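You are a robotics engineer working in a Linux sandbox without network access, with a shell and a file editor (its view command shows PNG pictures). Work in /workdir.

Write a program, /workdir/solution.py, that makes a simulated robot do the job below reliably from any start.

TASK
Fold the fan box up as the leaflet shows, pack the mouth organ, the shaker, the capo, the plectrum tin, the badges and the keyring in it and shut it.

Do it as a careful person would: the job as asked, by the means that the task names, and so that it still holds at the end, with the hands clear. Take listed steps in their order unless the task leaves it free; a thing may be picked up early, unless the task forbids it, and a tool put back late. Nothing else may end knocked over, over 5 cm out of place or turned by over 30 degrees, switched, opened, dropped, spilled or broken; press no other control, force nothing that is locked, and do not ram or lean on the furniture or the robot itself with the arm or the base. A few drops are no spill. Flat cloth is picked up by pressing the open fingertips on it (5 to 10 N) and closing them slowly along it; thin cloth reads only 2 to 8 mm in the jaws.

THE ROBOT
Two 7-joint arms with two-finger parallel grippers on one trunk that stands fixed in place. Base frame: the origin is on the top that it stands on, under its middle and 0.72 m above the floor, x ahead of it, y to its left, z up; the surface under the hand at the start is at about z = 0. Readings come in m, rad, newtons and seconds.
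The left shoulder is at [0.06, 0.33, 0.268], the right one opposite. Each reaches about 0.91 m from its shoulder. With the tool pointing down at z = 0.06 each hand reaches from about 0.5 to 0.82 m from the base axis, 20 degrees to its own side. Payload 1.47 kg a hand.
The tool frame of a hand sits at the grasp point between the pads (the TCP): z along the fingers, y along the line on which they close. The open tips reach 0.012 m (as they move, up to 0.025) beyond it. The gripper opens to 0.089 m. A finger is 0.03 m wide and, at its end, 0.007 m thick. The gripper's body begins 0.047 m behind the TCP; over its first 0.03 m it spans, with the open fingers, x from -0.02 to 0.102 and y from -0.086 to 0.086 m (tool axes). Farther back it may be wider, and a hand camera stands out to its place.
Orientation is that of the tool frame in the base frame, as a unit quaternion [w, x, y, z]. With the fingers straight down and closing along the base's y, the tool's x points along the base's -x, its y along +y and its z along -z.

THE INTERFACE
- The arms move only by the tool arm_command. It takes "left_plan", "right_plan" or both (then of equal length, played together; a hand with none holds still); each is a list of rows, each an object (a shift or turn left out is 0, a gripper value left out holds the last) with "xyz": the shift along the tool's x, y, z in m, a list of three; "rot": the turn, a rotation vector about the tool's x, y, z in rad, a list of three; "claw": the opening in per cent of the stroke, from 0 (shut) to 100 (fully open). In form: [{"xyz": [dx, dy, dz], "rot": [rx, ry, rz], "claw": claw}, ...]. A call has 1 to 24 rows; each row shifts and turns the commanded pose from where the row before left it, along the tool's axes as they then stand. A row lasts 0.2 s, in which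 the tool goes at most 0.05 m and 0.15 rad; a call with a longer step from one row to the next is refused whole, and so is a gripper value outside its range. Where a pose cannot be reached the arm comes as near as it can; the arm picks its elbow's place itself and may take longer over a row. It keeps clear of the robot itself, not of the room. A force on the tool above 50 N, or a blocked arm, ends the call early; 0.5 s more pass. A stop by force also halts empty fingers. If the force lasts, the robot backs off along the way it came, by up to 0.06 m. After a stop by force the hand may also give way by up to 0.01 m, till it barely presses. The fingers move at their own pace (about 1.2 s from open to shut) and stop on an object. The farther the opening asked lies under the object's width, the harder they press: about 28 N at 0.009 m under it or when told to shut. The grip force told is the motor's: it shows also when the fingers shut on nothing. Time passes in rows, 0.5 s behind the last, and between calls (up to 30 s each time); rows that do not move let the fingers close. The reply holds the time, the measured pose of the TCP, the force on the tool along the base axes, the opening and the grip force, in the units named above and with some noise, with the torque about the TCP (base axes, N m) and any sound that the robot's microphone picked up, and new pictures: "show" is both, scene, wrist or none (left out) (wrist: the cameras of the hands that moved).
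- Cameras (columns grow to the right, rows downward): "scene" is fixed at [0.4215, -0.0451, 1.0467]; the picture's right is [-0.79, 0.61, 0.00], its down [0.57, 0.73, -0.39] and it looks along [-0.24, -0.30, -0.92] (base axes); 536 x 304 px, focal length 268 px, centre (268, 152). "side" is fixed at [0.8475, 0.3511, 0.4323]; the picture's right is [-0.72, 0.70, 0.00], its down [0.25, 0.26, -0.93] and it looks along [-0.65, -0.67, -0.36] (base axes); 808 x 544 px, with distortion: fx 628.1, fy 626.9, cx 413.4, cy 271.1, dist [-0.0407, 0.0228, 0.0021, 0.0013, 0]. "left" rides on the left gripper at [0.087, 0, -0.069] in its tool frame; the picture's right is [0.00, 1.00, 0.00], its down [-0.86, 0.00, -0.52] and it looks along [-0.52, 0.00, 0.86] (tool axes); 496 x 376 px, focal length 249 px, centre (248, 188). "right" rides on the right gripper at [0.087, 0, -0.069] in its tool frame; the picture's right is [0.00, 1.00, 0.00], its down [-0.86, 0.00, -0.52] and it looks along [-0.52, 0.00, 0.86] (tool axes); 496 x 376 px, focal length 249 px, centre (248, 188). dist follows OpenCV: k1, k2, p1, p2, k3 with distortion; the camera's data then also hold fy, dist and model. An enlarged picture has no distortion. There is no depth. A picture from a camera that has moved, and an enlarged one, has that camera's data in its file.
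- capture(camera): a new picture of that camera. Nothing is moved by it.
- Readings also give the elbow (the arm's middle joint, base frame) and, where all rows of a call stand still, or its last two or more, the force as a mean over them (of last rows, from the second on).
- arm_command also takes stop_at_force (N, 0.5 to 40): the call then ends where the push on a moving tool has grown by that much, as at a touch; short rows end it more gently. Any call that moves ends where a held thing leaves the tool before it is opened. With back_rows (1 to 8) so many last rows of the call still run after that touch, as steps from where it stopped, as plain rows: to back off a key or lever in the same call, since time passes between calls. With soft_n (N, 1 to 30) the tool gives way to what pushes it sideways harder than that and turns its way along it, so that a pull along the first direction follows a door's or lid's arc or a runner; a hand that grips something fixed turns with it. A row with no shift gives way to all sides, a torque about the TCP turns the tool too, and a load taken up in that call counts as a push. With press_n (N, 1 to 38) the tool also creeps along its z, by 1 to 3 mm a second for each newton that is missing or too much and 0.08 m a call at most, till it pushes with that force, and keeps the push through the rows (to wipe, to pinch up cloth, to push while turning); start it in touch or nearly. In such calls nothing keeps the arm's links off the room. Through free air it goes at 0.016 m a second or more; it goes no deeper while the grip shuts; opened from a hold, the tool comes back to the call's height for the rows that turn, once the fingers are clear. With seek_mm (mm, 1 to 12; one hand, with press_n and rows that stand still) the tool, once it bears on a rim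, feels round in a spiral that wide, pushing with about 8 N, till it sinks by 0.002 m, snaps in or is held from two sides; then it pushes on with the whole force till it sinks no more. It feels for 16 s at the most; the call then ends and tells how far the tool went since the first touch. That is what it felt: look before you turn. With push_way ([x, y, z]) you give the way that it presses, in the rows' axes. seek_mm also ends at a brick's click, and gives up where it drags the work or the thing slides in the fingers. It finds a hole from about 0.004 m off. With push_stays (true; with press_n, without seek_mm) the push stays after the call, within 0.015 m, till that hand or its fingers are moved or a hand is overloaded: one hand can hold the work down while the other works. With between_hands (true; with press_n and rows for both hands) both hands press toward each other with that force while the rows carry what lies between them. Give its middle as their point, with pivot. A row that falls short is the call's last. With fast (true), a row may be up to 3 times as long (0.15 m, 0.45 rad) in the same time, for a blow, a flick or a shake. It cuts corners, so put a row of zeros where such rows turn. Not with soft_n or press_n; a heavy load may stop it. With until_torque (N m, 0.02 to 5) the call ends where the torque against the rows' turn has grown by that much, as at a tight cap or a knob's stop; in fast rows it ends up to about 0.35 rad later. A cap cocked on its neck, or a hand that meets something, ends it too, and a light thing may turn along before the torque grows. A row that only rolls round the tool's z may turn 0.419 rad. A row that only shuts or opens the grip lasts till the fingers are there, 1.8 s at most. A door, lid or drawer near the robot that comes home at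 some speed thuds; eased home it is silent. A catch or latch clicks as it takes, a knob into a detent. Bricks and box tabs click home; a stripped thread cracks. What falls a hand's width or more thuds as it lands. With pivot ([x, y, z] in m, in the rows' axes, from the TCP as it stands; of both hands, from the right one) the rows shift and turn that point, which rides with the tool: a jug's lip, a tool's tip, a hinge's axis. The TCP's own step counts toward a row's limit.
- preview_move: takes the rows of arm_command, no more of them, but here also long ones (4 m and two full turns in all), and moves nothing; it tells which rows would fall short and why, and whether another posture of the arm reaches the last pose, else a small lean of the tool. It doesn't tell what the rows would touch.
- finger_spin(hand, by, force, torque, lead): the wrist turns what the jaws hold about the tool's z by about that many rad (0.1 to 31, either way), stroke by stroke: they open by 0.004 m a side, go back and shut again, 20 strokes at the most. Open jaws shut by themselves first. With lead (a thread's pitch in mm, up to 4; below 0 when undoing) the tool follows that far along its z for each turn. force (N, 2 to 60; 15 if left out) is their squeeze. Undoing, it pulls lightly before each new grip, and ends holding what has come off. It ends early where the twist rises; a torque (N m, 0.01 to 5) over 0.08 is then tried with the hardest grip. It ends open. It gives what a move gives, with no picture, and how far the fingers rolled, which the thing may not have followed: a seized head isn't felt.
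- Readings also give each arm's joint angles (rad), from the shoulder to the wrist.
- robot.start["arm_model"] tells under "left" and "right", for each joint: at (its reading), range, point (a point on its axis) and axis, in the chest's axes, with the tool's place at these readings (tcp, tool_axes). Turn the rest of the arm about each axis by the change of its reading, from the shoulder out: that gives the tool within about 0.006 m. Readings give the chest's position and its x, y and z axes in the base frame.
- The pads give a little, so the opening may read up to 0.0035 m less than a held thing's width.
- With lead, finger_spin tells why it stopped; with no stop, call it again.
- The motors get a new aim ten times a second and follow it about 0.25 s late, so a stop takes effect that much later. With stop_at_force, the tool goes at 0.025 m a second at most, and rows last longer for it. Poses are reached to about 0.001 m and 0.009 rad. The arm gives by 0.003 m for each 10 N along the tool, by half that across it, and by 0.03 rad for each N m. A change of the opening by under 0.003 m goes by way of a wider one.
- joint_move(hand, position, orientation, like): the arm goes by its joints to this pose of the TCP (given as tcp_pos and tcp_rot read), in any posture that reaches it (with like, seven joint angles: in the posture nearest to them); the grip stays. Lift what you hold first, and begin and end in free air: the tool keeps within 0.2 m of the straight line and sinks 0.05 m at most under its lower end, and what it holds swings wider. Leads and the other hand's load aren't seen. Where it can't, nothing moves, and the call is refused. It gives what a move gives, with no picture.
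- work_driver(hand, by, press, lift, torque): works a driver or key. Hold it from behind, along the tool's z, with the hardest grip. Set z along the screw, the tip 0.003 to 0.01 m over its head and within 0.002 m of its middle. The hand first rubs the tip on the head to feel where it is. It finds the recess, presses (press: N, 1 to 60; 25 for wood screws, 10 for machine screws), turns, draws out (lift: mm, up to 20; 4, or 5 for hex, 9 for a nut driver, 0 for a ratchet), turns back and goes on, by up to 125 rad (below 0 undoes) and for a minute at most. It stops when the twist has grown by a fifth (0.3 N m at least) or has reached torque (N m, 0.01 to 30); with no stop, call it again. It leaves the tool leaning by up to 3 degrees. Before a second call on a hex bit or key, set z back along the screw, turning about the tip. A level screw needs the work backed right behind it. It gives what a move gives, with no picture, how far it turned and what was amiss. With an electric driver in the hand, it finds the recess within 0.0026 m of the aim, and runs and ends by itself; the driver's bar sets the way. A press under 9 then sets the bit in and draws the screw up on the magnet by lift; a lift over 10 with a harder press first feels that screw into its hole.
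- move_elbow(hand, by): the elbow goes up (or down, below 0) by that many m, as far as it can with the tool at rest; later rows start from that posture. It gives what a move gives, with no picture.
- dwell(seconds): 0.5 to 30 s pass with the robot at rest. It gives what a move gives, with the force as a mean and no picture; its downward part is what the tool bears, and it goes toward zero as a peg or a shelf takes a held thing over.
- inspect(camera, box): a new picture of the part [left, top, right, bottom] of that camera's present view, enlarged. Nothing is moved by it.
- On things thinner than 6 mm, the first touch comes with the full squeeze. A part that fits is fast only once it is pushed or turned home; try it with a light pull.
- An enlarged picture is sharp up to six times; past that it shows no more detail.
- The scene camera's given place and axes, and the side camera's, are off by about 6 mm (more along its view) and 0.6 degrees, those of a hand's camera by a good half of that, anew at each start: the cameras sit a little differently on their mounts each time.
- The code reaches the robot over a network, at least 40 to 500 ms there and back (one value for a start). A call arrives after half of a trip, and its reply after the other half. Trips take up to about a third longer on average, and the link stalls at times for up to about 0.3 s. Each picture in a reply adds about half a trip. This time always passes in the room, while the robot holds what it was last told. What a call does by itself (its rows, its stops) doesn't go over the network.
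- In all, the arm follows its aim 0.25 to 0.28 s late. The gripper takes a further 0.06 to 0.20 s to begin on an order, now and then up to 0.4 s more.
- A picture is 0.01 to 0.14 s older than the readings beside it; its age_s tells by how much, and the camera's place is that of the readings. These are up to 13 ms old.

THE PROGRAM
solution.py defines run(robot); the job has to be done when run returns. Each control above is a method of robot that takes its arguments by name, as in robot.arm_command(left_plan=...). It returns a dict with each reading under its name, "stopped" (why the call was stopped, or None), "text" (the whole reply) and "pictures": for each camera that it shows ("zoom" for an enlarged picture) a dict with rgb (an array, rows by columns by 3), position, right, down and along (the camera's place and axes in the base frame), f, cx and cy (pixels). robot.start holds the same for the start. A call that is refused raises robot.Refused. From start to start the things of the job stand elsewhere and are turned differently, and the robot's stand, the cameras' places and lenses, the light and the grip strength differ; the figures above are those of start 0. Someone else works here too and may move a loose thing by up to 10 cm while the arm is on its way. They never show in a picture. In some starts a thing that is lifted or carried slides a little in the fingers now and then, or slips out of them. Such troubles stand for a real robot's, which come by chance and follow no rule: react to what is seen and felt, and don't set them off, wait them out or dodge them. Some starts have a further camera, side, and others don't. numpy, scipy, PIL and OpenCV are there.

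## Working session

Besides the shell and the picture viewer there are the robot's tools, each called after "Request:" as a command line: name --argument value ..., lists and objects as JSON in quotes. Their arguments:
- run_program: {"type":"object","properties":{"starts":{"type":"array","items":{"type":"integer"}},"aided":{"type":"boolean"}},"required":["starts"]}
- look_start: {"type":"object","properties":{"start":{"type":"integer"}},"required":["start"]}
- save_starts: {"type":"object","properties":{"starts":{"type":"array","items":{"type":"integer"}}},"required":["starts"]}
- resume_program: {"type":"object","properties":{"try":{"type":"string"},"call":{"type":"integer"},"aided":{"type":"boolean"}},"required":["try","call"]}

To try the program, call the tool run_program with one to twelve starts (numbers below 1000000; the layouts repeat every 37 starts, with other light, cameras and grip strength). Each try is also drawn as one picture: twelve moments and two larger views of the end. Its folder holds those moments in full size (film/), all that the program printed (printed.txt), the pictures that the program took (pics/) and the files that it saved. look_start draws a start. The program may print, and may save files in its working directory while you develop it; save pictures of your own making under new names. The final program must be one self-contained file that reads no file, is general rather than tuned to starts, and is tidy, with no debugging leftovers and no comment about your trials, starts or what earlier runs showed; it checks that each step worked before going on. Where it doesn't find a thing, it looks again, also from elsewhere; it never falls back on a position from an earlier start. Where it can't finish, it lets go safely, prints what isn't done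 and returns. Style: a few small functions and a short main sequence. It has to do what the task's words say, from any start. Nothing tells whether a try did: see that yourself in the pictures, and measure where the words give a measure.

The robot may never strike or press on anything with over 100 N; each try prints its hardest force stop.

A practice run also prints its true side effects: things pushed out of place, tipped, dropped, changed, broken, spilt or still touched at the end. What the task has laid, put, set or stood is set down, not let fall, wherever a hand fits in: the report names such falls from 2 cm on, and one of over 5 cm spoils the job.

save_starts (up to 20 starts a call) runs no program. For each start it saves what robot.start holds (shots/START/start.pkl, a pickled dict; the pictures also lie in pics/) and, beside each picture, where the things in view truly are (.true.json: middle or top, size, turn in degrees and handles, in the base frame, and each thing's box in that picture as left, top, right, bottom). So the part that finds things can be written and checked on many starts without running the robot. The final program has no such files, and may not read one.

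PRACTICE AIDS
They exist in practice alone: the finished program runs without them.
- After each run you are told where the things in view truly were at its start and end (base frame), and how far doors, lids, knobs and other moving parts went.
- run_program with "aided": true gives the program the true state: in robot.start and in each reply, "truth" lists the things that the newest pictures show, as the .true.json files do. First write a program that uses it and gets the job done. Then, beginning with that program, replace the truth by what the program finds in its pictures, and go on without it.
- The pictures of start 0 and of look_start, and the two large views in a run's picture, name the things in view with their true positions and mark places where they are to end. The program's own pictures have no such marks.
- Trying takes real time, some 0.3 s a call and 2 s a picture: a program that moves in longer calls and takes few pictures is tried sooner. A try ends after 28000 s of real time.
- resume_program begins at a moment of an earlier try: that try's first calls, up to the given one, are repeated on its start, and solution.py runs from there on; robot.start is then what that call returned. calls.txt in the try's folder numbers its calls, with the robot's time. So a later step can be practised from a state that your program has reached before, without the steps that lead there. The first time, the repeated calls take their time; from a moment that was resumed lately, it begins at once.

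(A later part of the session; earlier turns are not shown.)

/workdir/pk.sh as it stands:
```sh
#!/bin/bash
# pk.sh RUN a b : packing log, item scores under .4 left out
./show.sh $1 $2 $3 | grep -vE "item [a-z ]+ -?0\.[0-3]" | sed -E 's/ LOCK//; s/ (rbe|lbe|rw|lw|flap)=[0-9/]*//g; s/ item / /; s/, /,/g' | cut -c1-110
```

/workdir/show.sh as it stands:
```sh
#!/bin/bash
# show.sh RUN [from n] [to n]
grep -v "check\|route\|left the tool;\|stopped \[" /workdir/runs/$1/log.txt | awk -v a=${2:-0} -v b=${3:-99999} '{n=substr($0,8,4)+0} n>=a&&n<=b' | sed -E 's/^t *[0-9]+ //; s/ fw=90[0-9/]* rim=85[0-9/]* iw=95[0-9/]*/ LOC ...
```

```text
truly, at the start (base frame, m): fan box middle [0.315, -0.147, 0.002], turned 61.0 degrees; mouth organ middle [0.172, -0.589, 0.019], turned -21.0 degrees; fan box inside top [0.313, -0.146, 0.003], turned 61.0 degrees; shaker middle [0.235, -0.442, 0.018], turned -20.0 degrees; capo middle [0.204, -0.515, 0.017], turned -25.0 degrees; plectrum tin middle [0.274, -0.632, 0.016], turned -26.0 degrees; badges middle [0.336, -0.485, 0.017], turned -23.0 degrees; keyring middle [0.305, -0.558, 0.018], turned -19.0 degrees; lead tester power switch middle [0.025, -0.928, 0.122], turned to -0.0 degrees (shut 0.0, open 50.0); fan box right side middle [0.374, -0.04, 0.002], turned to 0.0 degrees (shut 90.0, open 0.0); fan box right front ear middle [0.477, -0.097, 0.002], turned to -0.0 degrees (shut 90.0, open 0.0); fan box right back ear middle [0.272, 0.017, 0.002], turned to 0.0 degrees (shut 90.0, open 0.0); fan box front wall middle [0.417, -0.204, 0.002], turned to -0.0 degrees (shut 90.0, open 0.0); fan box wall top middle [0.443, -0.218, 0.002], turned to -0.0 degrees (shut 90.0, open 0.0); fan box back wall middle [0.212, -0.09, 0.002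], turned to -0.0 degrees (shut 90.0, open 0.0); fan box inner wall middle [0.468, -0.231, 0.002], turned to 0.0 degrees (shut 90.0, open 0.0)
truly, at the end (base frame, m): fan box middle [0.359, -0.002, 0.002], turned 13.0 degrees; mouth organ middle [0.299, 0.01, 0.014], turned 104.0 degrees; fan box inside top [0.359, 0.0, 0.003], turned 13.0 degrees; shaker middle [0.368, -0.042, 0.013], turned 103.0 degrees; capo middle [0.343, 0.043, 0.012], turned 103.0 degrees; plectrum tin middle [0.421, -0.034, 0.011], turned 103.0 degrees; badges middle [0.399, 0.045, 0.012], turned 79.0 degrees; keyring middle [0.318, -0.066, 0.013], turned 103.0 degrees; fan box wall top middle [0.379, -0.088, 0.053], turned to 81.0 degrees (shut 90.0, open 0.0); fan box lid middle [0.358, 0.005, 0.052], turned to 92.8 degrees (shut 90.0, open 0.0); fan box lid flap middle [0.377, -0.08, 0.03], turned to 86.9 degrees (shut 90.0, open 0.0); fan box inner wall middle [0.378, -0.085, 0.029], turned to 98.1 degrees (shut 90.0, open 0.0); fan box front wall middle [0.379, -0.092, 0.027], turned to 89.5 degrees (shut 90.0, open 0.0); fan box left front ear middle [0.313, -0.103, 0.027], turned to 89.6 degrees (shut 90.0, open 0.0); fan box left lid wing middle [0.272, -0.017, 0.032], turned to 100.4 degrees (shut 90.0, open 0.0); fan box back wall middle [0.339, 0.089, 0.027], turned to 87.6 degrees (shut 90.0, open 0.0)
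truly, parts that move: lead tester power switch turns from 0 (shut) to 50 (open) degrees: -0 at the start, -0 to -0 on the way, -0 at the end; fan box right side turns from 90 (shut) to 0 (open) degrees: 0 at the start, 0 to 161.4 on the way, 90 at the end; fan box right front ear turns from 90 (shut) to 0 (open) degrees: -0 at the start, -78.9 to 162.5 on the way, 89.6 at the end; fan box right back ear turns from 90 (shut) to 0 (open) degrees: 0 at the start, -78.9 to 163.6 on the way, 89.5 at the end; fan box front wall turns from 90 (shut) to 0 (open) degrees: -0 at the start, -0.1 to 90.6 on the way, 89.5 at the end; fan box wall top turns from 90 (shut) to 0 (open) degrees: -0 at the start, -0 to 97.9 on the way, 81 at the end; fan box back wall turns from 90 (shut) to 0 (open) degrees: -0 at the start, -0.5 to 90.5 on the way, 87.6 at the end; fan box inner wall turns from 90 (shut) to 0 (open) degrees: 0 at the start, -1.4 to 111.4 on the way, 98.1 at the end
t1690 n800 END real 2422

start 4: the program ran to its end; ended at 2022 s after 810 calls; force stops 0; side effects: none; picture: runs/066_start4/film.png
truly, at the start (base frame, m): fan box middle [0.215, 0.153, 0.002], turned -154.0 degrees; mouth organ middle [0.14, 0.469, 0.019], turned 42.0 degrees; fan box inside top [0.216, 0.151, 0.003], turned -154.0 degrees; shaker middle [0.038, 0.592, 0.018], turned 43.0 degrees; capo middle [0.089, 0.531, 0.017], turned 38.0 degrees; plectrum tin middle [0.225, 0.54, 0.016], turned 37.0 degrees; badges middle [0.122, 0.663, 0.017], turned 40.0 degrees; keyring middle [0.173, 0.601, 0.018], turned 44.0 degrees; box leaflet middle [0.56, 0.038, 0.133], turned -81.0 degrees; fan box left back ear middle [0.376, 0.102, 0.002], turned to 0.0 degrees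 (shut 90.0, open 0.0); fan box left lid wing middle [0.419, -0.006, 0.002], turned to 0.0 degrees (shut 90.0, open 0.0); fan box left side middle [0.325, 0.207, 0.002], turned to 0.0 degrees (shut 90.0, open 0.0); fan box lid middle [0.317, -0.053, 0.002], turned to 0.0 degrees (shut 90.0, open 0.0); fan box back wall middle [0.267, 0.048, 0.002], turned to -0.0 degrees (shut 90.0, open 0.0); fan box lid flap middle [0.364, -0.149, 0.002], turned to 0.0 degrees (shut 90.0, open 0.0); gift board middle [0.123, 0.56, 0.004], turned 40.0 degrees
truly, at the end (base frame, m): fan box middle [0.242, 0.002, 0.002], turned 143.0 degrees; mouth organ middle [0.136, 0.468, 0.019], turned 42.0 degrees; fan box inside top [0.241, 0.0, 0.003], turned 143.0 degrees; shaker middle [0.038, 0.592, 0.018], turned 43.0 degrees; capo middle [0.089, 0.531, 0.017], turned 38.0 degrees; plectrum tin middle [0.225, 0.54, 0.016], turned 37.0 degrees; badges middle [0.122, 0.663, 0.017], turned 40.0 degrees; keyring middle [0.173, 0.601, 0.018], turned 44.0 degrees; fan box left side middle [0.32, -0.056, 0.027], turned to 90.0 degrees (shut 90.0, open 0.0); fan box left lid wing middle [0.2, -0.201, 0.105], turned to 101.6 degrees (shut 90.0, open 0.0); fan box wall top middle [0.296, 0.072, 0.053], turned to 82.4 degrees (shut 90.0, open 0.0); fan box left back ear middle [0.243, -0.111, 0.027], turned to 86.0 degrees (shut 90.0, open 0.0); fan box left front ear middle [0.349, 0.032, 0.027], turned to 89.6 degrees (shut 90.0, open 0.0); fan box inner wall middle [0.293, 0.069, 0.028], turned to 96.7 degrees (shut 90.0, open 0.0); fan box front wall middle [0.298, 0.075, 0.027], turned to 89.5 degrees (shut 90.0, open 0.0); fan box lid middle [0.124, -0.157, 0.088], turned to 10.1 degrees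 (shut 90.0, open 0.0)
truly, parts that move: fan box left back ear turns from 90 (shut) to 0 (open) degrees: 0 at the start, -78.4 to 166.3 on the way, 86 at the end; fan box left lid wing turns from 90 (shut) to 0 (open) degrees: 0 at the start, 0 to 172 on the way, 101.6 at the end; fan box left side turns from 90 (shut) to 0 (open) degrees: 0 at the start, 0 to 161.1 on the way, 90 at the end; fan box lid turns from 90 (shut) to 0 (open) degrees: 0 at the start, -0.1 to 23.9 on the way, 10.1 at the end; fan box back wall turns from 90 (shut) to 0 (open) degrees: -0 at the start, -0.3 to 37 on the way, 32.6 at the end; fan box lid flap turns from 90 (shut) to 0 (open) degrees: 0 at the start, 0 to 97.9 on the way, 45.8 at the end; fan box left front ear turns from 90 (shut) to 0 (open) degrees: -0 at the start, -78.4 to 157.9 on the way, 89.6 at the end; fan box inner wall turns from 90 (shut) to 0 (open) degrees: 0 at the start, -1.6 to 109.8 on the way, 96.7 at the end
Stopped, because the slot for the mouth organ is not free. Not done: mouth organ, shaker, capo, plectrum tin, badges, keyring, lid.
t2022 n810 END real 3119

start 6: the program ran to its end; ended at 1446 s after 717 calls; force stops 0; side effects: none; picture: runs/066_start6/film.png
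truly, at the start (base frame, m): fan box middle [0.312, 0.184, 0.002], turned 51.0 degrees; mouth organ middle [0.229, -0.286, 0.019], turned -41.0 degrees; fan box inside top [0.311, 0.185, 0.003], turned 51.0 degrees; shaker middle [0.339, -0.169, 0.018], turned -40.0 degrees; capo middle [0.284, -0.228, 0.017], turned -45.0 degrees; plectrum tin middle [0.31, -0.361, 0.016], turned -46.0 degrees; badges middle [0.419, -0.244, 0.017], turned -43.0 degrees; keyring middle [0.364, -0.303, 0.018], turned -39.0 degrees; fan box left front ear middle [0.325, 0.015, 0.002], turned to -0.0 degrees (shut 90.0, open 0.0); fan box inner wall middle [0.447, 0.073, 0.002], turned to 0.0 degrees (shut 90.0, open 0.0); fan box wall top middle [0.425, 0.091, 0.002], turned to -0.0 degrees (shut 90.0, open 0.0); fan box front wall middle [0.403, 0.109, 0.002], turned to -0.0 degrees (shut 90.0, open 0.0); fan box left side middle [0.234, 0.09, 0.002], turned to 0.0 degrees (shut 90.0, open 0.0); gift board middle [0.317, -0.258, 0.004], turned -43.0 degrees; lead tester power switch middle [0.025, -0.578, 0.122], turned to -0.0 degrees (shut 0.0, open 50.0); fan box right front ear middle [0.48, 0.203, 0.002], turned to -0.0 degrees (shut 90.0, open 0.0)
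truly, at the end (base frame, m): fan box middle [0.359, 0.038, 0.002], turned 10.0 degrees; mouth organ middle [0.297, 0.055, 0.014], turned -79.0 degrees; fan box inside top [0.359, 0.04, 0.003], turned 10.0 degrees; shaker middle [0.366, 0.002, 0.013], turned -78.0 degrees; capo middle [0.343, 0.081, 0.012], turned -80.0 degrees; plectrum tin middle [0.416, 0.004, 0.011], turned -80.0 degrees; badges middle [0.401, 0.08, 0.012], turned -33.0 degrees; keyring middle [0.314, -0.025, 0.013], turned -79.0 degrees; fan box wall top middle [0.375, -0.049, 0.053], turned to 81.1 degrees (shut 90.0, open 0.0); fan box lid middle [0.358, 0.045, 0.053], turned to 92.1 degrees (shut 90.0, open 0.0); fan box lid flap middle [0.374, -0.041, 0.032], turned to 87.5 degrees (shut 90.0, open 0.0); fan box inner wall middle [0.375, -0.045, 0.029], turned to 98.0 degrees (shut 90.0, open 0.0); fan box front wall middle [0.376, -0.052, 0.027], turned to 89.5 degrees (shut 90.0, open 0.0); fan box left front ear middle [0.309, -0.061, 0.027], turned to 89.6 degrees (shut 90.0, open 0.0); fan box left lid wing middle [0.272, 0.026, 0.033], turned to 100.8 degrees (shut 90.0, open 0.0); fan box back wall middle [0.343, 0.129, 0.027], turned to 87.6 degrees (shut 90.0, open 0.0)
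truly, parts that move: fan box left front ear turns from 90 (shut) to 0 (open) degrees: -0 at the start, -78.8 to 164.5 on the way, 89.6 at the end; fan box inner wall turns from 90 (shut) to 0 (open) degrees: 0 at the start, 0 to 111.1 on the way, 98 at the end; fan box wall top turns from 90 (shut) to 0 (open) degrees: -0 at the start, -0 to 97.6 on the way, 81.1 at the end; fan box front wall turns from 90 (shut) to 0 (open) degrees: -0 at the start, -0 to 90.6 on the way, 89.5 at the end; fan box left side turns from 90 (shut) to 0 (open) degrees: 0 at the start, -0.1 to 161.7 on the way, 89.2 at the end; lead tester power switch turns from 0 (shut) to 50 (open) degrees: -0 at the start, -0 to -0 on the way, -0 at the end; fan box right front ear turns from 90 (shut) to 0 (open) degrees: -0 at the start, -78.9 to 158.9 on the way, 89.6 at the end; fan box right back ear turns from 90 (shut) to 0 (open) degrees: 0 at the start, -78.8 to 163 on the way, 89.5 at the end
t1446 n717 END real 2178

start 8: the program ran to its end; ended at 1587 s after 817 calls; force stops 1, the hardest at 50 N; side effects: none; picture: runs/066_start8/film.png
truly, at the start (base frame, m): fan box middle [0.159, 0.137, 0.002], turned -7.0 degrees; mouth organ middle [0.244, -0.353, 0.019], turned 18.0 degrees; fan box inside top [0.159, 0.139, 0.003], turned -7.0 degrees; shaker middle [0.199, -0.2, 0.018], turned 19.0 degrees; capo middle [0.222, -0.277, 0.017], turned 14.0 degrees; plectrum tin middle [0.35, -0.323, 0.016], turned 13.0 degrees; badges middle [0.305, -0.169, 0.017], turned 16.0 degrees; keyring middle [0.327, -0.246, 0.018], turned 20.0 degrees; fan box right front ear middle [0.266, 0.006, 0.002], turned to -0.0 degrees (shut 90.0, open 0.0); fan box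 right side middle [0.28, 0.122, 0.002], turned to 0.0 degrees (shut 90.0, open 0.0); gift board middle [0.265, -0.264, 0.004], turned 16.0 degrees; fan box inner wall middle [0.138, -0.036, 0.002], turned to 0.0 degrees (shut 90.0, open 0.0); fan box wall top middle [0.141, -0.008, 0.002], turned to -0.0 degrees (shut 90.0, open 0.0); fan box front wall middle [0.145, 0.021, 0.002], turned to -0.0 degrees (shut 90.0, open 0.0); fan box right back ear middle [0.294, 0.238, 0.002], turned to 0.0 degrees (shut 90.0, open 0.0)
truly, at the end (base frame, m): fan box middle [0.36, 0.079, 0.002], turned -21.0 degrees; mouth organ middle [0.243, -0.353, 0.019], turned 18.0 degrees; fan box inside top [0.361, 0.081, 0.003], turned -21.0 degrees; shaker middle [0.199, -0.2, 0.018], turned 19.0 degrees; capo middle [0.222, -0.277, 0.017], turned 14.0 degrees; plectrum tin middle [0.35, -0.323, 0.016], turned 13.0 degrees; badges middle [0.305, -0.169, 0.017], turned 16.0 degrees; keyring middle [0.327, -0.246, 0.018], turned 20.0 degrees; fan box lid flap middle [0.458, 0.334, 0.156], turned to 44.2 degrees (shut 90.0, open 0.0); fan box left lid wing middle [0.348, 0.292, 0.098], turned to 101.0 degrees (shut 90.0, open 0.0); fan box lid middle [0.433, 0.269, 0.081], turned to 11.3 degrees (shut 90.0, open 0.0); fan box right lid wing middle [0.512, 0.228, 0.098], turned to 100.8 degrees (shut 90.0, open 0.0); gift board middle [0.265, -0.264, 0.004], turned 16.0 degrees; lead tester power switch middle [-0.025, -0.578, 0.122], turned to -0.0 degrees (shut 0.0, open 50.0); fan box left back ear middle [0.328, 0.186, 0.027], turned to 90.4 degrees (shut 90.0, open 0.0)
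truly, parts that move: fan box right front ear turns from 90 (shut) to 0 (open) degrees: -0 at the start, -78.9 to 159.1 on the way, 89.6 at the end; fan box right side turns from 90 (shut) to 0 (open) degrees: 0 at the start, 0 to 161.2 on the way, 90.1 at the end; fan box inner wall turns from 90 (shut) to 0 (open) degrees: 0 at the start, 0 to 110.2 on the way, 98.3 at the end; fan box wall top turns from 90 (shut) to 0 (open) degrees: -0 at the start, -0 to 97.5 on the way, 80.8 at the end; fan box front wall turns from 90 (shut) to 0 (open) degrees: -0 at the start, -0.1 to 90.5 on the way, 89.5 at the end; fan box right back ear turns from 90 (shut) to 0 (open) degrees: 0 at the start, -78.9 to 163.4 on the way, 87 at the end; fan box right lid wing turns from 90 (shut) to 0 (open) degrees: 0 at the start, 0 to 172 on the way, 100.8 at the end; fan box lid flap turns from 90 (shut) to 0 (open) degrees: 0 at the start, 0 to 103.5 on the way, 44.2 at the end
Stopped, because the box is not to be seen. Not done: mouth organ, shaker, capo, plectrum tin, badges, keyring, lid.
t1587 n817 END real 2429

start 12: the program ran to its end; ended at 1770 s after 782 calls; force stops 0; side effects: none; picture: runs/066_start12/film.png
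truly, at the start (base frame, m): fan box middle [0.277, 0.23, 0.002], turned 32.0 degrees; mouth organ middle [0.348, -0.335, 0.019], turned 51.0 degrees; fan box inside top [0.276, 0.231, 0.003], turned 32.0 degrees; shaker middle [0.228, -0.229, 0.018], turned 52.0 degrees; capo middle [0.288, -0.282, 0.017], turned 47.0 degrees; plectrum tin middle [0.421, -0.252, 0.016], turned 46.0 degrees; badges middle [0.301, -0.146, 0.017], turned 48.0 degrees; keyring middle [0.361, -0.199, 0.018], turned 53.0 degrees; fan box inner wall middle [0.369, 0.081, 0.002], turned to 0.0 degrees (shut 90.0, open 0.0); gift board middle [0.318, -0.248, 0.004], turned 49.0 degrees; fan box wall top middle [0.354, 0.105, 0.002], turned to -0.0 degrees (shut 90.0, open 0.0); fan box front wall middle [0.339, 0.13, 0.002], turned to -0.0 degrees (shut 90.0, open 0.0); fan box right front ear middle [0.442, 0.194, 0.002], turned to -0.0 degrees (shut 90.0, open 0.0); fan box left front ear middle [0.235, 0.066, 0.002], turned to -0.0 degrees (shut 90.0, open 0.0); fan box right side middle [0.381, 0.294, 0.002], turned to 0.0 degrees (shut 90.0, open 0.0)
truly, at the end (base frame, m): fan box middle [0.377, 0.037, 0.002], turned 23.0 degrees; mouth organ middle [0.312, 0.038, 0.014], turned 113.0 degrees; fan box inside top [0.376, 0.038, 0.003], turned 23.0 degrees; shaker middle [0.393, -0.001, 0.013], turned 114.0 degrees; capo middle [0.355, 0.072, 0.012], turned 113.0 degrees; plectrum tin middle [0.44, 0.02, 0.011], turned 113.0 degrees; badges middle [0.41, 0.092, 0.012], turned 72.0 degrees; keyring middle [0.346, -0.034, 0.013], turned 113.0 degrees; fan box wall top middle [0.412, -0.044, 0.053], turned to 81.6 degrees (shut 90.0, open 0.0); fan box lid middle [0.374, 0.043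, 0.051], turned to 93.5 degrees (shut 90.0, open 0.0); fan box left front ear middle [0.35, -0.071, 0.027], turned to 89.6 degrees (shut 90.0, open 0.0); fan box inner wall middle [0.411, -0.041, 0.028], turned to 97.5 degrees (shut 90.0, open 0.0); fan box lid flap middle [0.409, -0.037, 0.028], turned to 86.3 degrees (shut 90.0, open 0.0); fan box front wall middle [0.413, -0.048, 0.027], turned to 89.5 degrees (shut 90.0, open 0.0); fan box left lid wing middle [0.295, 0.006, 0.031], turned to 101.2 degrees (shut 90.0, open 0.0); fan box left side middle [0.289, -0.001, 0.027], turned to 90.1 degrees (shut 90.0, open 0.0)
truly, parts that move: fan box inner wall turns from 90 (shut) to 0 (open) degrees: 0 at the start, -1.6 to 110.5 on the way, 97.5 at the end; fan box wall top turns from 90 (shut) to 0 (open) degrees: -0 at the start, -0 to 97.9 on the way, 81.6 at the end; fan box front wall turns from 90 (shut) to 0 (open) degrees: -0 at the start, -0.8 to 90.6 on the way, 89.5 at the end; fan box right front ear turns from 90 (shut) to 0 (open) degrees: -0 at the start, -78.8 to 157.5 on the way, 89.6 at the end; fan box left front ear turns from 90 (shut) to 0 (open) degrees: -0 at the start, -78.9 to 164.4 on the way, 89.6 at the end; fan box right side turns from 90 (shut) to 0 (open) degrees: 0 at the start, 0 to 161.5 on the way, 90.2 at the end; fan box right lid wing turns from 90 (shut) to 0 (open) degrees: 0 at the start, 0 to 172 on the way, 101.5 at the end; fan box right back ear turns from 90 (shut) to 0 (open) degrees: 0 at the start, -78.8 to 165.5 on the way, 89.5 at the end
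t1769 n782 END real 2537

start 15: the program ran to its end; ended at 1446 s after 740 calls; force stops 0; side effects: none; picture: runs/066_start15/film.png
truly, at the start (base frame, m): fan box middle [0.068, 0.158, 0.002], turned 177.0 degrees; mouth organ middle [0.25, 0.491, 0.019], turned 11.0 degrees; fan box inside top [0.067, 0.156, 0.003], turned 177.0 degrees; shaker middle [0.224, 0.649, 0.018], turned 12.0 degrees; capo middle [0.237, 0.57, 0.017], turned 7.0 degrees; plectrum tin middle [0.358, 0.509, 0.016], turned 6.0 degrees; badges middle [0.332, 0.667, 0.017], turned 9.0 degrees; keyring middle [0.345, 0.588, 0.018], turned 13.0 degrees; box leaflet middle [0.603, 0.017, 0.133], turned -89.0 degrees; gift board middle [0.281, 0.578, 0.004], turned 9.0 degrees; fan box left back ear middle [0.183, 0.035, 0.002], turned to 0.0 degrees (shut 90.0, open 0.0); fan box left side middle [0.19, 0.151, 0.002], turned to 0.0 degrees (shut 90.0, open 0.0); fan box left lid wing middle [0.167, -0.081, 0.002], turned to 0.0 degrees (shut 90.0, open 0.0); lead tester power switch middle [0.426, 0.878, 0.122], turned to -0.0 degrees (shut 0.0, open 50.0); fan box left front ear middle [0.195, 0.269, 0.002], turned to -0.0 degrees (shut 90.0, open 0.0)
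truly, at the end (base frame, m): fan box middle [0.359, 0.002, 0.002], turned 176.0 degrees; mouth organ middle [0.414, -0.03, 0.014], turned 85.0 degrees; fan box inside top [0.359, 0.001, 0.003], turned 176.0 degrees; shaker middle [0.361, 0.036, 0.013], turned -92.0 degrees; capo middle [0.362, -0.042, 0.012], turned -95.0 degrees; plectrum tin middle [0.31, 0.042, 0.011], turned -94.0 degrees; badges middle [0.305, -0.031, 0.012], turned -84.0 degrees; keyring middle [0.417, 0.048, 0.013], turned -94.0 degrees; fan box wall top middle [0.366, 0.091, 0.053], turned to 81.1 degrees (shut 90.0, open 0.0); fan box lid middle [0.358, -0.005, 0.05], turned to 93.8 degrees (shut 90.0, open 0.0); fan box inner wall middle [0.365, 0.087, 0.028], turned to 98.0 degrees (shut 90.0, open 0.0); fan box lid flap middle [0.365, 0.082, 0.027], turned to 86.0 degrees (shut 90.0, open 0.0); fan box front wall middle [0.366, 0.094, 0.027], turned to 89.5 degrees (shut 90.0, open 0.0); fan box left front ear middle [0.433, 0.085, 0.027], turned to 89.6 degrees (shut 90.0, open 0.0); fan box right front ear middle [0.299, 0.096, 0.027], turned to 89.6 degrees (shut 90.0, open 0.0); fan box back wall middle [0.352, -0.09, 0.027], turned to 87.7 degrees (shut 90.0, open 0.0)
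truly, parts that move: fan box left back ear turns from 90 (shut) to 0 (open) degrees: 0 at the start, -78.9 to 163.2 on the way, 89.5 at the end; fan box left side turns from 90 (shut) to 0 (open) degrees: 0 at the start, 0 to 161.4 on the way, 90 at the end; fan box left lid wing turns from 90 (shut) to 0 (open) degrees: 0 at the start, 0 to 172 on the way, 100.2 at the end; lead tester power switch turns from 0 (shut) to 50 (open) degrees: -0 at the start, -0 to -0 on the way, -0 at the end; fan box left front ear turns from 90 (shut) to 0 (open) degrees: -0 at the start, -78.8 to 155.6 on the way, 89.6 at the end; fan box back wall turns from 90 (shut) to 0 (open) degrees: -0 at the start, -0.2 to 90.5 on the way, 87.7 at the end; fan box lid turns from 90 (shut) to 0 (open) degrees: 0 at the start, -0.1 to 93.8 on the way, 93.8 at the end; fan box front wall turns from 90 (shut) to 0 (open) degrees: -0 at the start, -1.2 to 90.6 on the way, 89.5 at the end
t1446 n740 END real 2236

start 16: the program ran to its end; ended at 1526 s after 710 calls; force stops 0; side effects: none; picture: runs/066_start16/film.png
truly, at the start (base frame, m): fan box middle [0.339, 0.173, 0.002], turned 46.0 degrees; mouth organ middle [0.361, -0.125, 0.019], turned -166.0 degrees; fan box inside top [0.338, 0.174, 0.003], turned 46.0 degrees; shaker middle [0.393, -0.281, 0.018], turned -165.0 degrees; capo middle [0.377, -0.203, 0.017], turned -170.0 degrees; plectrum tin middle [0.253, -0.147, 0.016], turned -171.0 degrees; badges middle [0.286, -0.304, 0.017], turned -168.0 degrees; keyring middle [0.269, -0.225, 0.018], turned -164.0 degrees; fan box left front ear middle [0.338, 0.004, 0.002], turned to -0.0 degrees (shut 90.0, open 0.0); fan box wall top middle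 [0.444, 0.071, 0.002], turned to -0.0 degrees (shut 90.0, open 0.0); fan box front wall middle [0.423, 0.091, 0.002], turned to -0.0 degrees (shut 90.0, open 0.0); fan box inner wall middle [0.464, 0.051, 0.002], turned to 0.0 degrees (shut 90.0, open 0.0); gift board middle [0.333, -0.212, 0.004], turned -168.0 degrees; fan box left side middle [0.254, 0.086, 0.002], turned to 0.0 degrees (shut 90.0, open 0.0); fan box right front ear middle [0.509, 0.178, 0.002], turned to -0.0 degrees (shut 90.0, open 0.0); fan box right side middle [0.425, 0.261, 0.002], turned to 0.0 degrees (shut 90.0, open 0.0)
truly, at the end (base frame, m): fan box middle [0.377, 0.078, 0.002], turned 27.0 degrees; mouth organ middle [0.313, 0.075, 0.014], turned 117.0 degrees; fan box inside top [0.376, 0.079, 0.003], turned 27.0 degrees; shaker middle [0.394, 0.041, 0.013], turned -62.0 degrees; capo middle [0.352, 0.113, 0.012], turned -63.0 degrees; plectrum tin middle [0.442, 0.06, 0.011], turned -63.0 degrees; badges middle [0.406, 0.132, 0.012], turned -52.0 degrees; keyring middle [0.352, 0.005, 0.013], turned 117.0 degrees; fan box wall top middle [0.417, -0.002, 0.053], turned to 81.4 degrees (shut 90.0, open 0.0); fan box lid middle [0.374, 0.084, 0.051], turned to 93.4 degrees (shut 90.0, open 0.0); fan box left front ear middle [0.357, -0.032, 0.027], turned to 89.6 degrees (shut 90.0, open 0.0); fan box inner wall middle [0.415, 0.002, 0.028], turned to 97.7 degrees (shut 90.0, open 0.0); fan box lid flap middle [0.413, 0.006, 0.028], turned to 86.4 degrees (shut 90.0, open 0.0); fan box front wall middle [0.418, -0.004, 0.027], turned to 89.5 degrees (shut 90.0, open 0.0); fan box left lid wing middle [0.296, 0.041, 0.031], turned to 99.9 degrees (shut 90.0, open 0.0); fan box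 left side middle [0.291, 0.034, 0.027], turned to 89.9 degrees (shut 90.0, open 0.0)
truly, parts that move: fan box left front ear turns from 90 (shut) to 0 (open) degrees: -0 at the start, -78.9 to 155.8 on the way, 89.6 at the end; fan box wall top turns from 90 (shut) to 0 (open) degrees: -0 at the start, -0 to 97.7 on the way, 81.4 at the end; fan box front wall turns from 90 (shut) to 0 (open) degrees: -0 at the start, -0.1 to 90.6 on the way, 89.5 at the end; fan box inner wall turns from 90 (shut) to 0 (open) degrees: 0 at the start, 0 to 110 on the way, 97.7 at the end; fan box left side turns from 90 (shut) to 0 (open) degrees: 0 at the start, -0.1 to 161.4 on the way, 89.9 at the end; fan box right front ear turns from 90 (shut) to 0 (open) degrees: -0 at the start, -78.3 to 161.8 on the way, 89.6 at the end; fan box right side turns from 90 (shut) to 0 (open) degrees: 0 at the start, 0 to 161 on the way, 90 at the end; fan box right lid wing turns from 90 (shut) to 0 (open) degrees: 0 at the start, 0 to 172 on the way, 101.2 at the end
t1525 n710 END real 2229

start 17: the program ran to its end; ended at 1535 s after 777 calls; force stops 0; side effects: none; picture: runs/066_start17/film.png
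truly, at the start (base frame, m): fan box middle [0.275, 0.207, 0.002], turned 6.0 degrees; mouth organ middle [0.392, -0.1, 0.019], turned 180.0 degrees; fan box inside top [0.274, 0.208, 0.003], turned 6.0 degrees; shaker middle [0.386, -0.26, 0.018], turned -179.0 degrees; capo middle [0.389, -0.18, 0.017], turned 176.0 degrees; plectrum tin middle [0.282, -0.096, 0.016], turned 175.0 degrees; badges middle [0.276, -0.256, 0.017], turned 178.0 degrees; keyring middle [0.279, -0.176, 0.018], turned -178.0 degrees; fan box right front ear middle [0.408, 0.102, 0.002], turned to -0.0 degrees (shut 90.0, open 0.0); fan box inner wall middle [0.292, 0.033, 0.002], turned to 0.0 degrees (shut 90.0, open 0.0); fan box wall top middle [0.289, 0.061, 0.002], turned to -0.0 degrees (shut 90.0, open 0.0); fan box right side middle [0.396, 0.219, 0.002], turned to 0.0 degrees (shut 90.0, open 0.0); fan box front wall middle [0.286, 0.09, 0.002], turned to -0.0 degrees (shut 90.0, open 0.0); gift board middle [0.344, -0.179, 0.004], turned 178.0 degrees; fan box right back ear middle [0.384, 0.335, 0.002], turned to 0.0 degrees (shut 90.0, open 0.0); fan box left front ear middle [0.165, 0.078, 0.002], turned to -0.0 degrees (shut 90.0, open 0.0)
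truly, at the end (base frame, m): fan box middle [0.398, 0.117, 0.002], turned -37.0 degrees; mouth organ middle [0.368, 0.174, 0.014], turned -126.0 degrees; fan box inside top [0.399, 0.119, 0.003], turned -37.0 degrees; shaker middle [0.372, 0.082, 0.013], turned -126.0 degrees; capo middle [0.419, 0.159, 0.012], turned -127.0 degrees; plectrum tin middle [0.415, 0.056, 0.011], turned -127.0 degrees; badges middle [0.457, 0.119, 0.012], turned -173.0 degrees; keyring middle [0.322, 0.105, 0.013], turned -126.0 degrees; fan box lid middle [0.402, 0.123, 0.05], turned to 94.0 degrees (shut 90.0, open 0.0); fan box wall top middle [0.345, 0.046, 0.053], turned to 81.7 degrees (shut 90.0, open 0.0); fan box inner wall middle [0.347, 0.049, 0.028], turned to 97.4 degrees (shut 90.0, open 0.0); fan box lid flap middle [0.35, 0.053, 0.026], turned to 85.8 degrees (shut 90.0, open 0.0); fan box front wall middle [0.343, 0.044, 0.027], turned to 89.5 degrees (shut 90.0, open 0.0); fan box right lid wing middle [0.471, 0.068, 0.03], turned to 100.6 degrees (shut 90.0, open 0.0); fan box back wall middle [0.453, 0.192, 0.027], turned to 87.7 degrees (shut 90.0, open 0.0); fan box right front ear middle [0.399, 0.006, 0.027], turned to 89.6 degrees (shut 90.0, open 0.0)
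truly, parts that move: fan box right front ear turns from 90 (shut) to 0 (open) degrees: -0 at the start, -78.8 to 163.7 on the way, 89.6 at the end; fan box inner wall turns from 90 (shut) to 0 (open) degrees: 0 at the start, -1.6 to 110.3 on the way, 97.4 at the end; fan box wall top turns from 90 (shut) to 0 (open) degrees: -0 at the start, -0 to 98 on the way, 81.7 at the end; fan box right side turns from 90 (shut) to 0 (open) degrees: 0 at the start, 0 to 161.1 on the way, 90.1 at the end; fan box front wall turns from 90 (shut) to 0 (open) degrees: -0 at the start, -1.2 to 90.6 on the way, 89.5 at the end; fan box right back ear turns from 90 (shut) to 0 (open) degrees: 0 at the start, -78.8 to 164.3 on the way, 89.5 at the end; fan box left front ear turns from 90 (shut) to 0 (open) degrees: -0 at the start, -78.9 to 154.2 on the way, 89.6 at the end; fan box right lid wing turns from 90 (shut) to 0 (open) degrees: 0 at the start, 0 to 172 on the way, 100.6 at the end
t1534 n777 END real 2225
```

```bash
cd /workdir; grep TROUBLE runs/066_start*/log.txt | sed 's/runs.066_//; s/.log.txt//' | cut -c1-170; ./show.sh 066_start7 495 700 | cut -c1-160 | head -60
```

```text
start0:t1550 n736 TROUBLE the slot for the keyring is not free
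start10:t1861 n721 TROUBLE the left hand was stopped (stopped in row 9 (left hand): the force on the tool passed its limit at 58 N (the readings are from after the stop);
start10:t1899 n736 TROUBLE the left hand was stopped (stopped in row 9 (left hand): the force on the tool passed its limit at 62 N (the readings are from after the stop);
start10:t2073 n812 TROUBLE the right hand was stopped (fell short)
start10:t2318 n888 TROUBLE the fingers missed the capo
start10:t2476 n943 TROUBLE the left hand was stopped (stopped in row 10 (left hand): the held thing left the tool; the commanded pose is now the measured one)
start4:t1497 n642 TROUBLE the slot for the mouth organ is not free
start4:t1646 n686 TROUBLE the slot for the mouth organ is not free
start4:t1718 n711 TROUBLE the slot for the mouth organ is not free
start4:t1791 n737 TROUBLE the slot for the mouth organ is not free
start4:t1864 n763 TROUBLE the slot for the mouth organ is not free
start4:t1935 n788 TROUBLE the slot for the mouth organ is not free
start4:t2020 n809 TROUBLE the slot for the mouth organ is not free
start7:t1131 n580 TROUBLE the left hand was stopped (stopped in row 9 (left hand): the arm was blocked (upper arm on something outside); the commanded pose is now the mea
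start7:t1191 n606 TROUBLE the box has been moved
start7:t1245 n630 TROUBLE the box has been moved
start7:t1308 n657 TROUBLE the left hand was stopped (stopped in row 9 (left hand): the arm was blocked (upper arm on something outside); the commanded pose is now the mea
start7:t1374 n685 TROUBLE the box has been moved
start7:t1428 n712 TROUBLE the left hand was stopped (stopped in row 9 (left hand): the arm was blocked (upper arm on something outside); the commanded pose is now the mea
start7:t1488 n739 TROUBLE the box has been moved
start7:t1536 n763 TROUBLE the box has been moved
start7:t1596 n791 TROUBLE the left hand was stopped (stopped in row 9 (left hand): the arm was blocked (upper arm on something outside); the commanded pose is now the mea
start7:t1610 n797 TROUBLE the left hand was stopped (stopped in row 9 (left hand): the arm was blocked (upper arm on something outside); the commanded pose is now the mea
start8:t 950 n522 TROUBLE the left hand was stopped (stopped in row 3 (left hand): the force on the tool passed its limit at 50 N (the readings are from after the stop); 
start8:t1242 n669 TROUBLE the slot for the mouth organ is not free
start8:t1279 n691 TROUBLE the box is not to be seen
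start8:t1322 n709 TROUBLE the box is not to be seen
start8:t1367 n727 TROUBLE the box is not to be seen
start8:t1411 n745 TROUBLE the box is not to be seen
start8:t1452 n763 TROUBLE the box is not to be seen
start8:t1495 n781 TROUBLE the box is not to be seen
start8:t1538 n799 TROUBLE the box is not to be seen
start8:t1587 n817 TROUBLE the box is not to be seen
start8:t1587 n817 TROUBLE the box is not to be seen
n496 box (0.400, 0.081, 54.5) a0.88 err [ 1. -1.] 0.5 LOCK rbe=87/88 rw=100 lbe=87/87 lw=104
n496 STAGE ['flap']
n496 station ['back wall'] 0.015 (0.400, 0.120, 34.5)
n496 station ['back wall'] 0.036 (0.360, 0.120, 24.5)
n496 station ['flap', 'back wall', 'mouth organ'] 0.004 (0.400, 0.120, 24.5)
n496 station ['back wall'] 0.015 (0.400, 0.120, 34.5)
n496 station ['back wall'] 0.036 (0.360, 0.120, 24.5)
n496 station ['back wall'] 0.019 (0.340, 0.120, 24.5)
n496 station ['back wall'] 0.000 (0.400, 0.200, 124.5)
n496 station ['back wall'] 0.000 (0.360, 0.240, 134.5)
n496 station ['back wall'] 0.000 (0.340, 0.280, 144.5)
n496 station ['back wall'] 0.000 (0.380, 0.200, 124.5)
n496 station ['back wall'] 0.000 (0.280, 0.280, 154.5)
n496 station ['flap'] 0.014 (0.340, 0.120, 24.5)
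n506 l hand out of reach, approached as far as the arm can: row 1 (row 1: the arm can't take that pose from this posture; short by 0.0 m and 0.07 rad)
n511 box (0.361, 0.095, 37.7) a0.94 err [0. 0.] -0.3 LOCK rbe=86/88 rw=101/101 lbe=86/87 lw=104
n511 station ['back wall'] 0.036 (0.380, 0.120, 27.7)
n511 station ['back wall'] 0.036 (0.380, 0.120, 27.7)
n511 station ['back wall'] 0.019 (0.360, 0.120, 27.7)
n511 station ['back wall'] 0.038 (0.400, 0.120, 27.7)
n511 station ['flap', 'back wall', 'mouth organ'] 0.013 (0.360, 0.120, 27.7)
n511 station ['back wall'] 0.036 (0.380, 0.120, 27.7)
n511 station ['back wall'] 0.036 (0.380, 0.120, 27.7)
n511 station ['back wall'] 0.037 (0.340, 0.120, 17.7)
n511 station ['back wall'] 0.023 (0.260, 0.120, -52.3)
n511 station ['back wall'] 0.023 (0.260, 0.120, -62.3)
n511 station ['flap'] 0.028 (0.200, 0.120, -62.3)
n526 box (0.194, 0.115, -62.2) a0.94 err [ 1.7 -0.7] -0.2 LOCK/91 rbe=88/87 rw=99 lbe=86/86 lw=99/101
n526 station ['back wall'] 0.023 (0.260, 0.120, -62.2)
n526 plan l 12 111 room 0.029
n547 edge 0.005 [13.78 7.94 -1.02]
n559 box (0.192, 0.113, -62.7) a0.94 err [ 0.3 -0.6] 0.3 LOCK flap=44/91 rbe=86/87 rw=99 lbe=85/86 lw=99/101
n559 STAGE ['back wall']
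n559 plan l 4 21 room 0.025
n580 TROUBLE the l hand was stopped row 9 the arm was blocked (upper arm on someth
n590 box (0.193, 0.113, -62.2) a0.84 err [ 1.9 -0.8] -0.2 LOCK bw=8 lid=14/6 flap=42/45/91 rbe=89/88 rw=99/100 lbe=87/87 lw=98/101
n590 plan l 1 32 room 0.020
n606 TROUBLE the box has been moved
n614 box (0.191, 0.112, -62.4) a0.81 err [-0.8 0.3] -0.4 LOCK bw=4/8 lid=12/7 flap=39/91 rbe=86/88 rw=99 lbe=86/87 lw=100/101
n614 plan l 2 30 room 0.017
n630 TROUBLE the box has been moved
n638 box (0.191, 0.107, -61.9) a0.91 err [-0. -0.3] 0.1 LOCK bw=3/7 lid=12/7 flap=40/91 rbe=86/88 rw=98 lbe=86/87 lw=100/101
n638 plan l 4 8 room 0.023
n657 TROUBLE the l hand was stopped row 9 the arm was blocked (upper arm on someth
n667 box (0.191, 0.109, -61.3) a0.84 err [ 0.8 -1.4] -0.3 LOCK bw=11 lid=13/7 flap=41/44/91 rbe=88/88 rw=100/100 lbe=87/87 lw=99/101
n667 plan l 4 21 room 0.025
n685 TROUBLE the box has been moved
n693 box (0.189, 0.108, -61.1) a0.83 err [-0.6 0.1] -0.1 LOCK bw=3/8 lid=12/6 flap=38/91 rbe=86/88 rw=99 lbe=86/87 lw=100/101
n693 plan l 4 8 room 0.023
```

View /workdir/runs/066_start7/film.png

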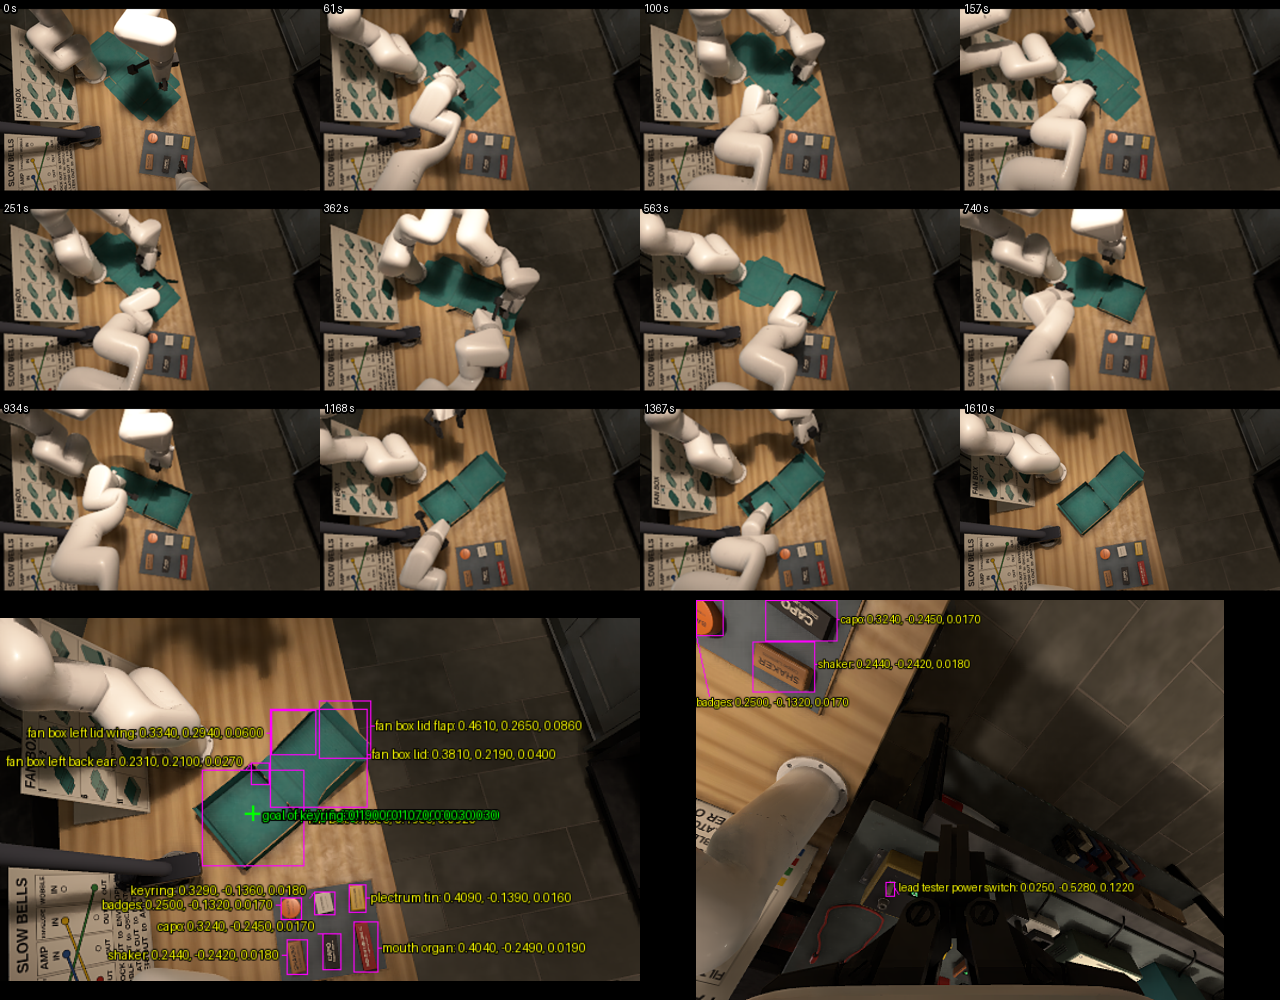

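```bash
cd /workdir; grep -E "^n(57[5-9]|58[0-2]|65[4-8]) " runs/066_start7/moves.txt | cut -c1-170; ./pk.sh 066_start4 620 690; ./pk.sh 066_start8 650 710; ./show.sh 066_start8 505 535
```

```text
n575 t1120 arm_c ['l3'] l p[0.4835 0.2631 0.0428] F[-0.2 -0.1 -0.1] o0.0857 | r p[0.1929 0.104  0.0293] F[-0.8 -3.2 18. ] o0.0003
n577 t1121 arm_c ['l4'] l p[0.4733 0.2585 0.0445] F[1.  1.4 0.7] o0.0307 | r p[0.1929 0.104  0.0293] F[-0.4 -3.1 18.4] o0.0003
n578 t1123 arm_c ['l1'] l p[0.4736 0.2579 0.0439] F[2.21 1.25 1.33] o0.0026 | r p[0.1929 0.104  0.0293] F[-0.73 -3.02 18.73] o0.0003
n579 t1128 arm_c ['l24'] l p[0.3553 0.1979 0.2356] F[ 0.3 -0.7 -4.1] o0.0032 | r p[0.1926 0.1044 0.0293] F[-1.2 -2.  18.4] o0.0003
n580 t1131 arm_c ['l18'] l p[0.2943 0.1656 0.2554] F[ 0.5  1.5 -0.7] o0.0028 | r p[0.1927 0.1044 0.0305] F[-0.6 -1.   3.8] o0.0003
n581 t1133 arm_c ['l1'] l p[0.2946 0.1654 0.2558] F[ 0.27  0.05 -0.15] o0.0852 | r p[0.1927 0.1044 0.0303] F[-0.06 -0.78  3.03] o0.0003
n582 t1135 arm_c ['l2'] l p[0.2808 0.1671 0.2699] F[ 0.3 -0.6 -0.4] o0.0852 | r p[0.1927 0.1044 0.0307] F[0.2 0.1 1.4] o0.0003
n654 t1298 arm_c ['l4'] l p[0.4701 0.257  0.0441] F[1.5 1.4 1.5] o0.0305 | r p[0.1787 0.1255 0.0294] F[-0.5 -2.8 18.7] o0.0003
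n655 t1300 arm_c ['l1'] l p[0.4698 0.2563 0.044 ] F[1.78 0.67 0.81] o0.0029 | r p[0.1787 0.1255 0.0294] F[-0.15 -3.01 19.37] o0.0003
n656 t1305 arm_c ['l24'] l p[0.351  0.1945 0.2345] F[-1.5 -1.4 -5.7] o0.0031 | r p[0.1783 0.1262 0.0293] F[ 0.1 -2.2 19.2] o0.0003
n657 t1308 arm_c ['l18'] l p[0.2898 0.1631 0.2554] F[-0.1  0.  -1.7] o0.0031 | r p[0.1785 0.127  0.0312] F[ 0.3 -0.6  4.1] o0.0003
n658 t1311 arm_c ['l1'] l p[0.2901 0.1628 0.2552] F[ 0.18  0.06 -0.5 ] o0.0850 | r p[0.1786 0.1269 0.0302] F[-0.1  -0.06  3.24] o0.0003
n627 box (0.322,0.042,175.4) a0.93 err [1. 1.9] -0.6 bw=27 lid=14/10
n629 mouth organ 0.82 (0.141,0.470,42.0) [0.14,0.469,0.019] 42.0
n629 shaker 0.75 (0.039,0.593,42.0) [0.038,0.592,0.018] 43.0
n629 capo 0.54 (0.088,0.530,39.0) [0.089,0.531,0.017] 38.0
n629 plectrum tin 0.90 (0.225,0.540,36.0) [0.225,0.54,0.016] 37.0
n629 badges 0.80 (0.121,0.663,0.0) [0.122,0.663,0.017] 40.0
n629 keyring 0.91 (0.174,0.602,45.0) [0.173,0.601,0.018] 44.0
n629 take mouth organ l 169 room 0.018
n634 mouth organ 0.68 (0.153,0.480,42.0) [0.14,0.469,0.019] 42.0
n641 over 0.21
n642 set down True 0.000
n642 TROUBLE the slot for the mouth organ is not free
n649 box (0.306,-0.070,154.7) a0.79 err [ 0.9 -0.7] -0.3 bw=23 lid=17/9
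n652 mouth organ 0.81 (0.140,0.469,42.0) [0.139,0.469,0.019] 42.0
n652 shaker 0.51 (0.038,0.592,42.0) [0.038,0.592,0.018] 43.0
n652 capo 0.58 (0.087,0.531,39.0) [0.089,0.531,0.017] 38.0
n652 plectrum tin 0.93 (0.224,0.540,36.0) [0.225,0.54,0.016] 37.0
n652 badges 0.74 (0.122,0.663,0.0) [0.122,0.663,0.017] 40.0
n652 keyring 0.91 (0.173,0.601,45.0) [0.173,0.601,0.018] 44.0
n652 station ['mouth organ','shaker','capo'] 0.013 (0.280,-0.040,124.7)
n652 station ['mouth organ'] 0.029 (0.260,0.000,154.7)
n668 box (0.261,0.001,154.1) a0.91 err [2.8 1.2] -0.9 bw=25 lid=15/9
n670 mouth organ 0.81 (0.140,0.469,42.0) [0.139,0.469,0.019] 42.0
n670 shaker 0.47 (0.038,0.594,42.0) [0.038,0.592,0.018] 43.0
n670 capo 0.60 (0.087,0.531,39.0) [0.089,0.531,0.017] 38.0
n670 plectrum tin 0.93 (0.224,0.540,36.0) [0.225,0.54,0.016] 37.0
n670 badges 0.76 (0.122,0.663,0.0) [0.122,0.663,0.017] 40.0
n670 keyring 0.90 (0.173,0.601,45.0) [0.173,0.601,0.018] 44.0
n670 take mouth organ l 169 room 0.028
n675 mouth organ 0.70 (0.152,0.480,42.0) [0.139,0.469,0.019] 42.0
n682 over 0.52
n683 set down False 0.046
n685 over 0.52
n686 set down True 0.001
n686 TROUBLE the slot for the mouth organ is not free
n652 box (0.318,-0.011,353.4) a0.92 err [-1.6 -4.1] 0.4 bw=26 lid=16/12
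n652 STAGE ['mouth organ']
n655 mouth organ 0.83 (0.242,-0.355,18.0) [0.244,-0.353,0.019] 18.0
n655 shaker 0.76 (0.199,-0.202,18.0) [0.199,-0.2,0.018] 19.0
n655 capo 0.50 (0.220,-0.280,12.0) [0.222,-0.277,0.017] 14.0
n655 plectrum tin 0.92 (0.347,-0.323,12.0) [0.35,-0.323,0.016] 13.0
n655 badges 0.55 (0.304,-0.170,0.0) [0.305,-0.169,0.017] 16.0
n655 keyring 0.95 (0.326,-0.247,21.0) [0.327,-0.246,0.018] 20.0
n655 take mouth organ l 159 room 0.036
n661 mouth organ 0.80 (0.245,-0.352,18.0) [0.244,-0.353,0.019] 18.0
n668 over 0.06
n669 set down True 0.001
n669 TROUBLE the slot for the mouth organ is not free
n691 TROUBLE the box is not to be seen
n709 TROUBLE the box is not to be seen
n507 edge None [6.2 2.28 3.81]
n513 edge 0.01 [19.93 1.24 -9.01]
n521 edge 0.012 [ 22.75 0.96 -10.58]
n522 TROUBLE the l hand was stopped row 3 the force on the tool passed its limit a
n530 box (0.367, -0.003, 373.2) a0.94 err [ 1.2 -2.7] 0.2 LOCK rbe=84/87 lbe=88 lw=105
n530 station ['back wall'] 0.033 (0.360, 0.000, 373.2)
n530 station ['back wall'] 0.033 (0.360, 0.000, 373.2)
n530 station ['back wall'] 0.033 (0.360, 0.000, 373.2)
n530 station ['back wall'] 0.033 (0.360, 0.000, 373.2)
n530 station ['back wall'] 0.019 (0.340, 0.000, 353.2)
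n530 station ['back wall'] 0.019 (0.340, 0.000, 353.2)
n530 station ['back wall'] 0.022 (0.360, 0.000, 353.2)
n530 station ['back wall'] 0.022 (0.360, 0.000, 353.2)
n530 station ['back wall'] 0.013 (0.320, 0.000, 343.2)
n530 station ['back wall'] 0.013 (0.320, 0.000, 343.2)
n530 station ['back wall'] 0.022 (0.360, 0.000, 363.2)
n530 station ['back wall'] 0.022 (0.360, 0.000, 363.2)
n530 station ['back wall'] 0.023 (0.340, 0.000, 343.2)
n530 station ['back wall'] 0.023 (0.340, 0.000, 343.2)
n530 station ['back wall'] 0.033 (0.360, 0.000, 373.2)
n530 station ['back wall'] 0.033 (0.360, 0.000, 373.2)
n530 station ['back wall'] 0.019 (0.340, 0.000, 353.2)
n530 station ['back wall'] 0.033 (0.360, 0.000, 373.2)
n530 station ['back wall'] 0.033 (0.360, 0.000, 373.2)
n530 station ['back wall'] 0.020 (0.340, 0.000, 363.2)
n530 station ['back wall'] 0.020 (0.340, 0.000, 363.2)
n530 station ['r wing', 'flap', 'back wall'] 0.019 (0.320, 0.000, 353.2)
```

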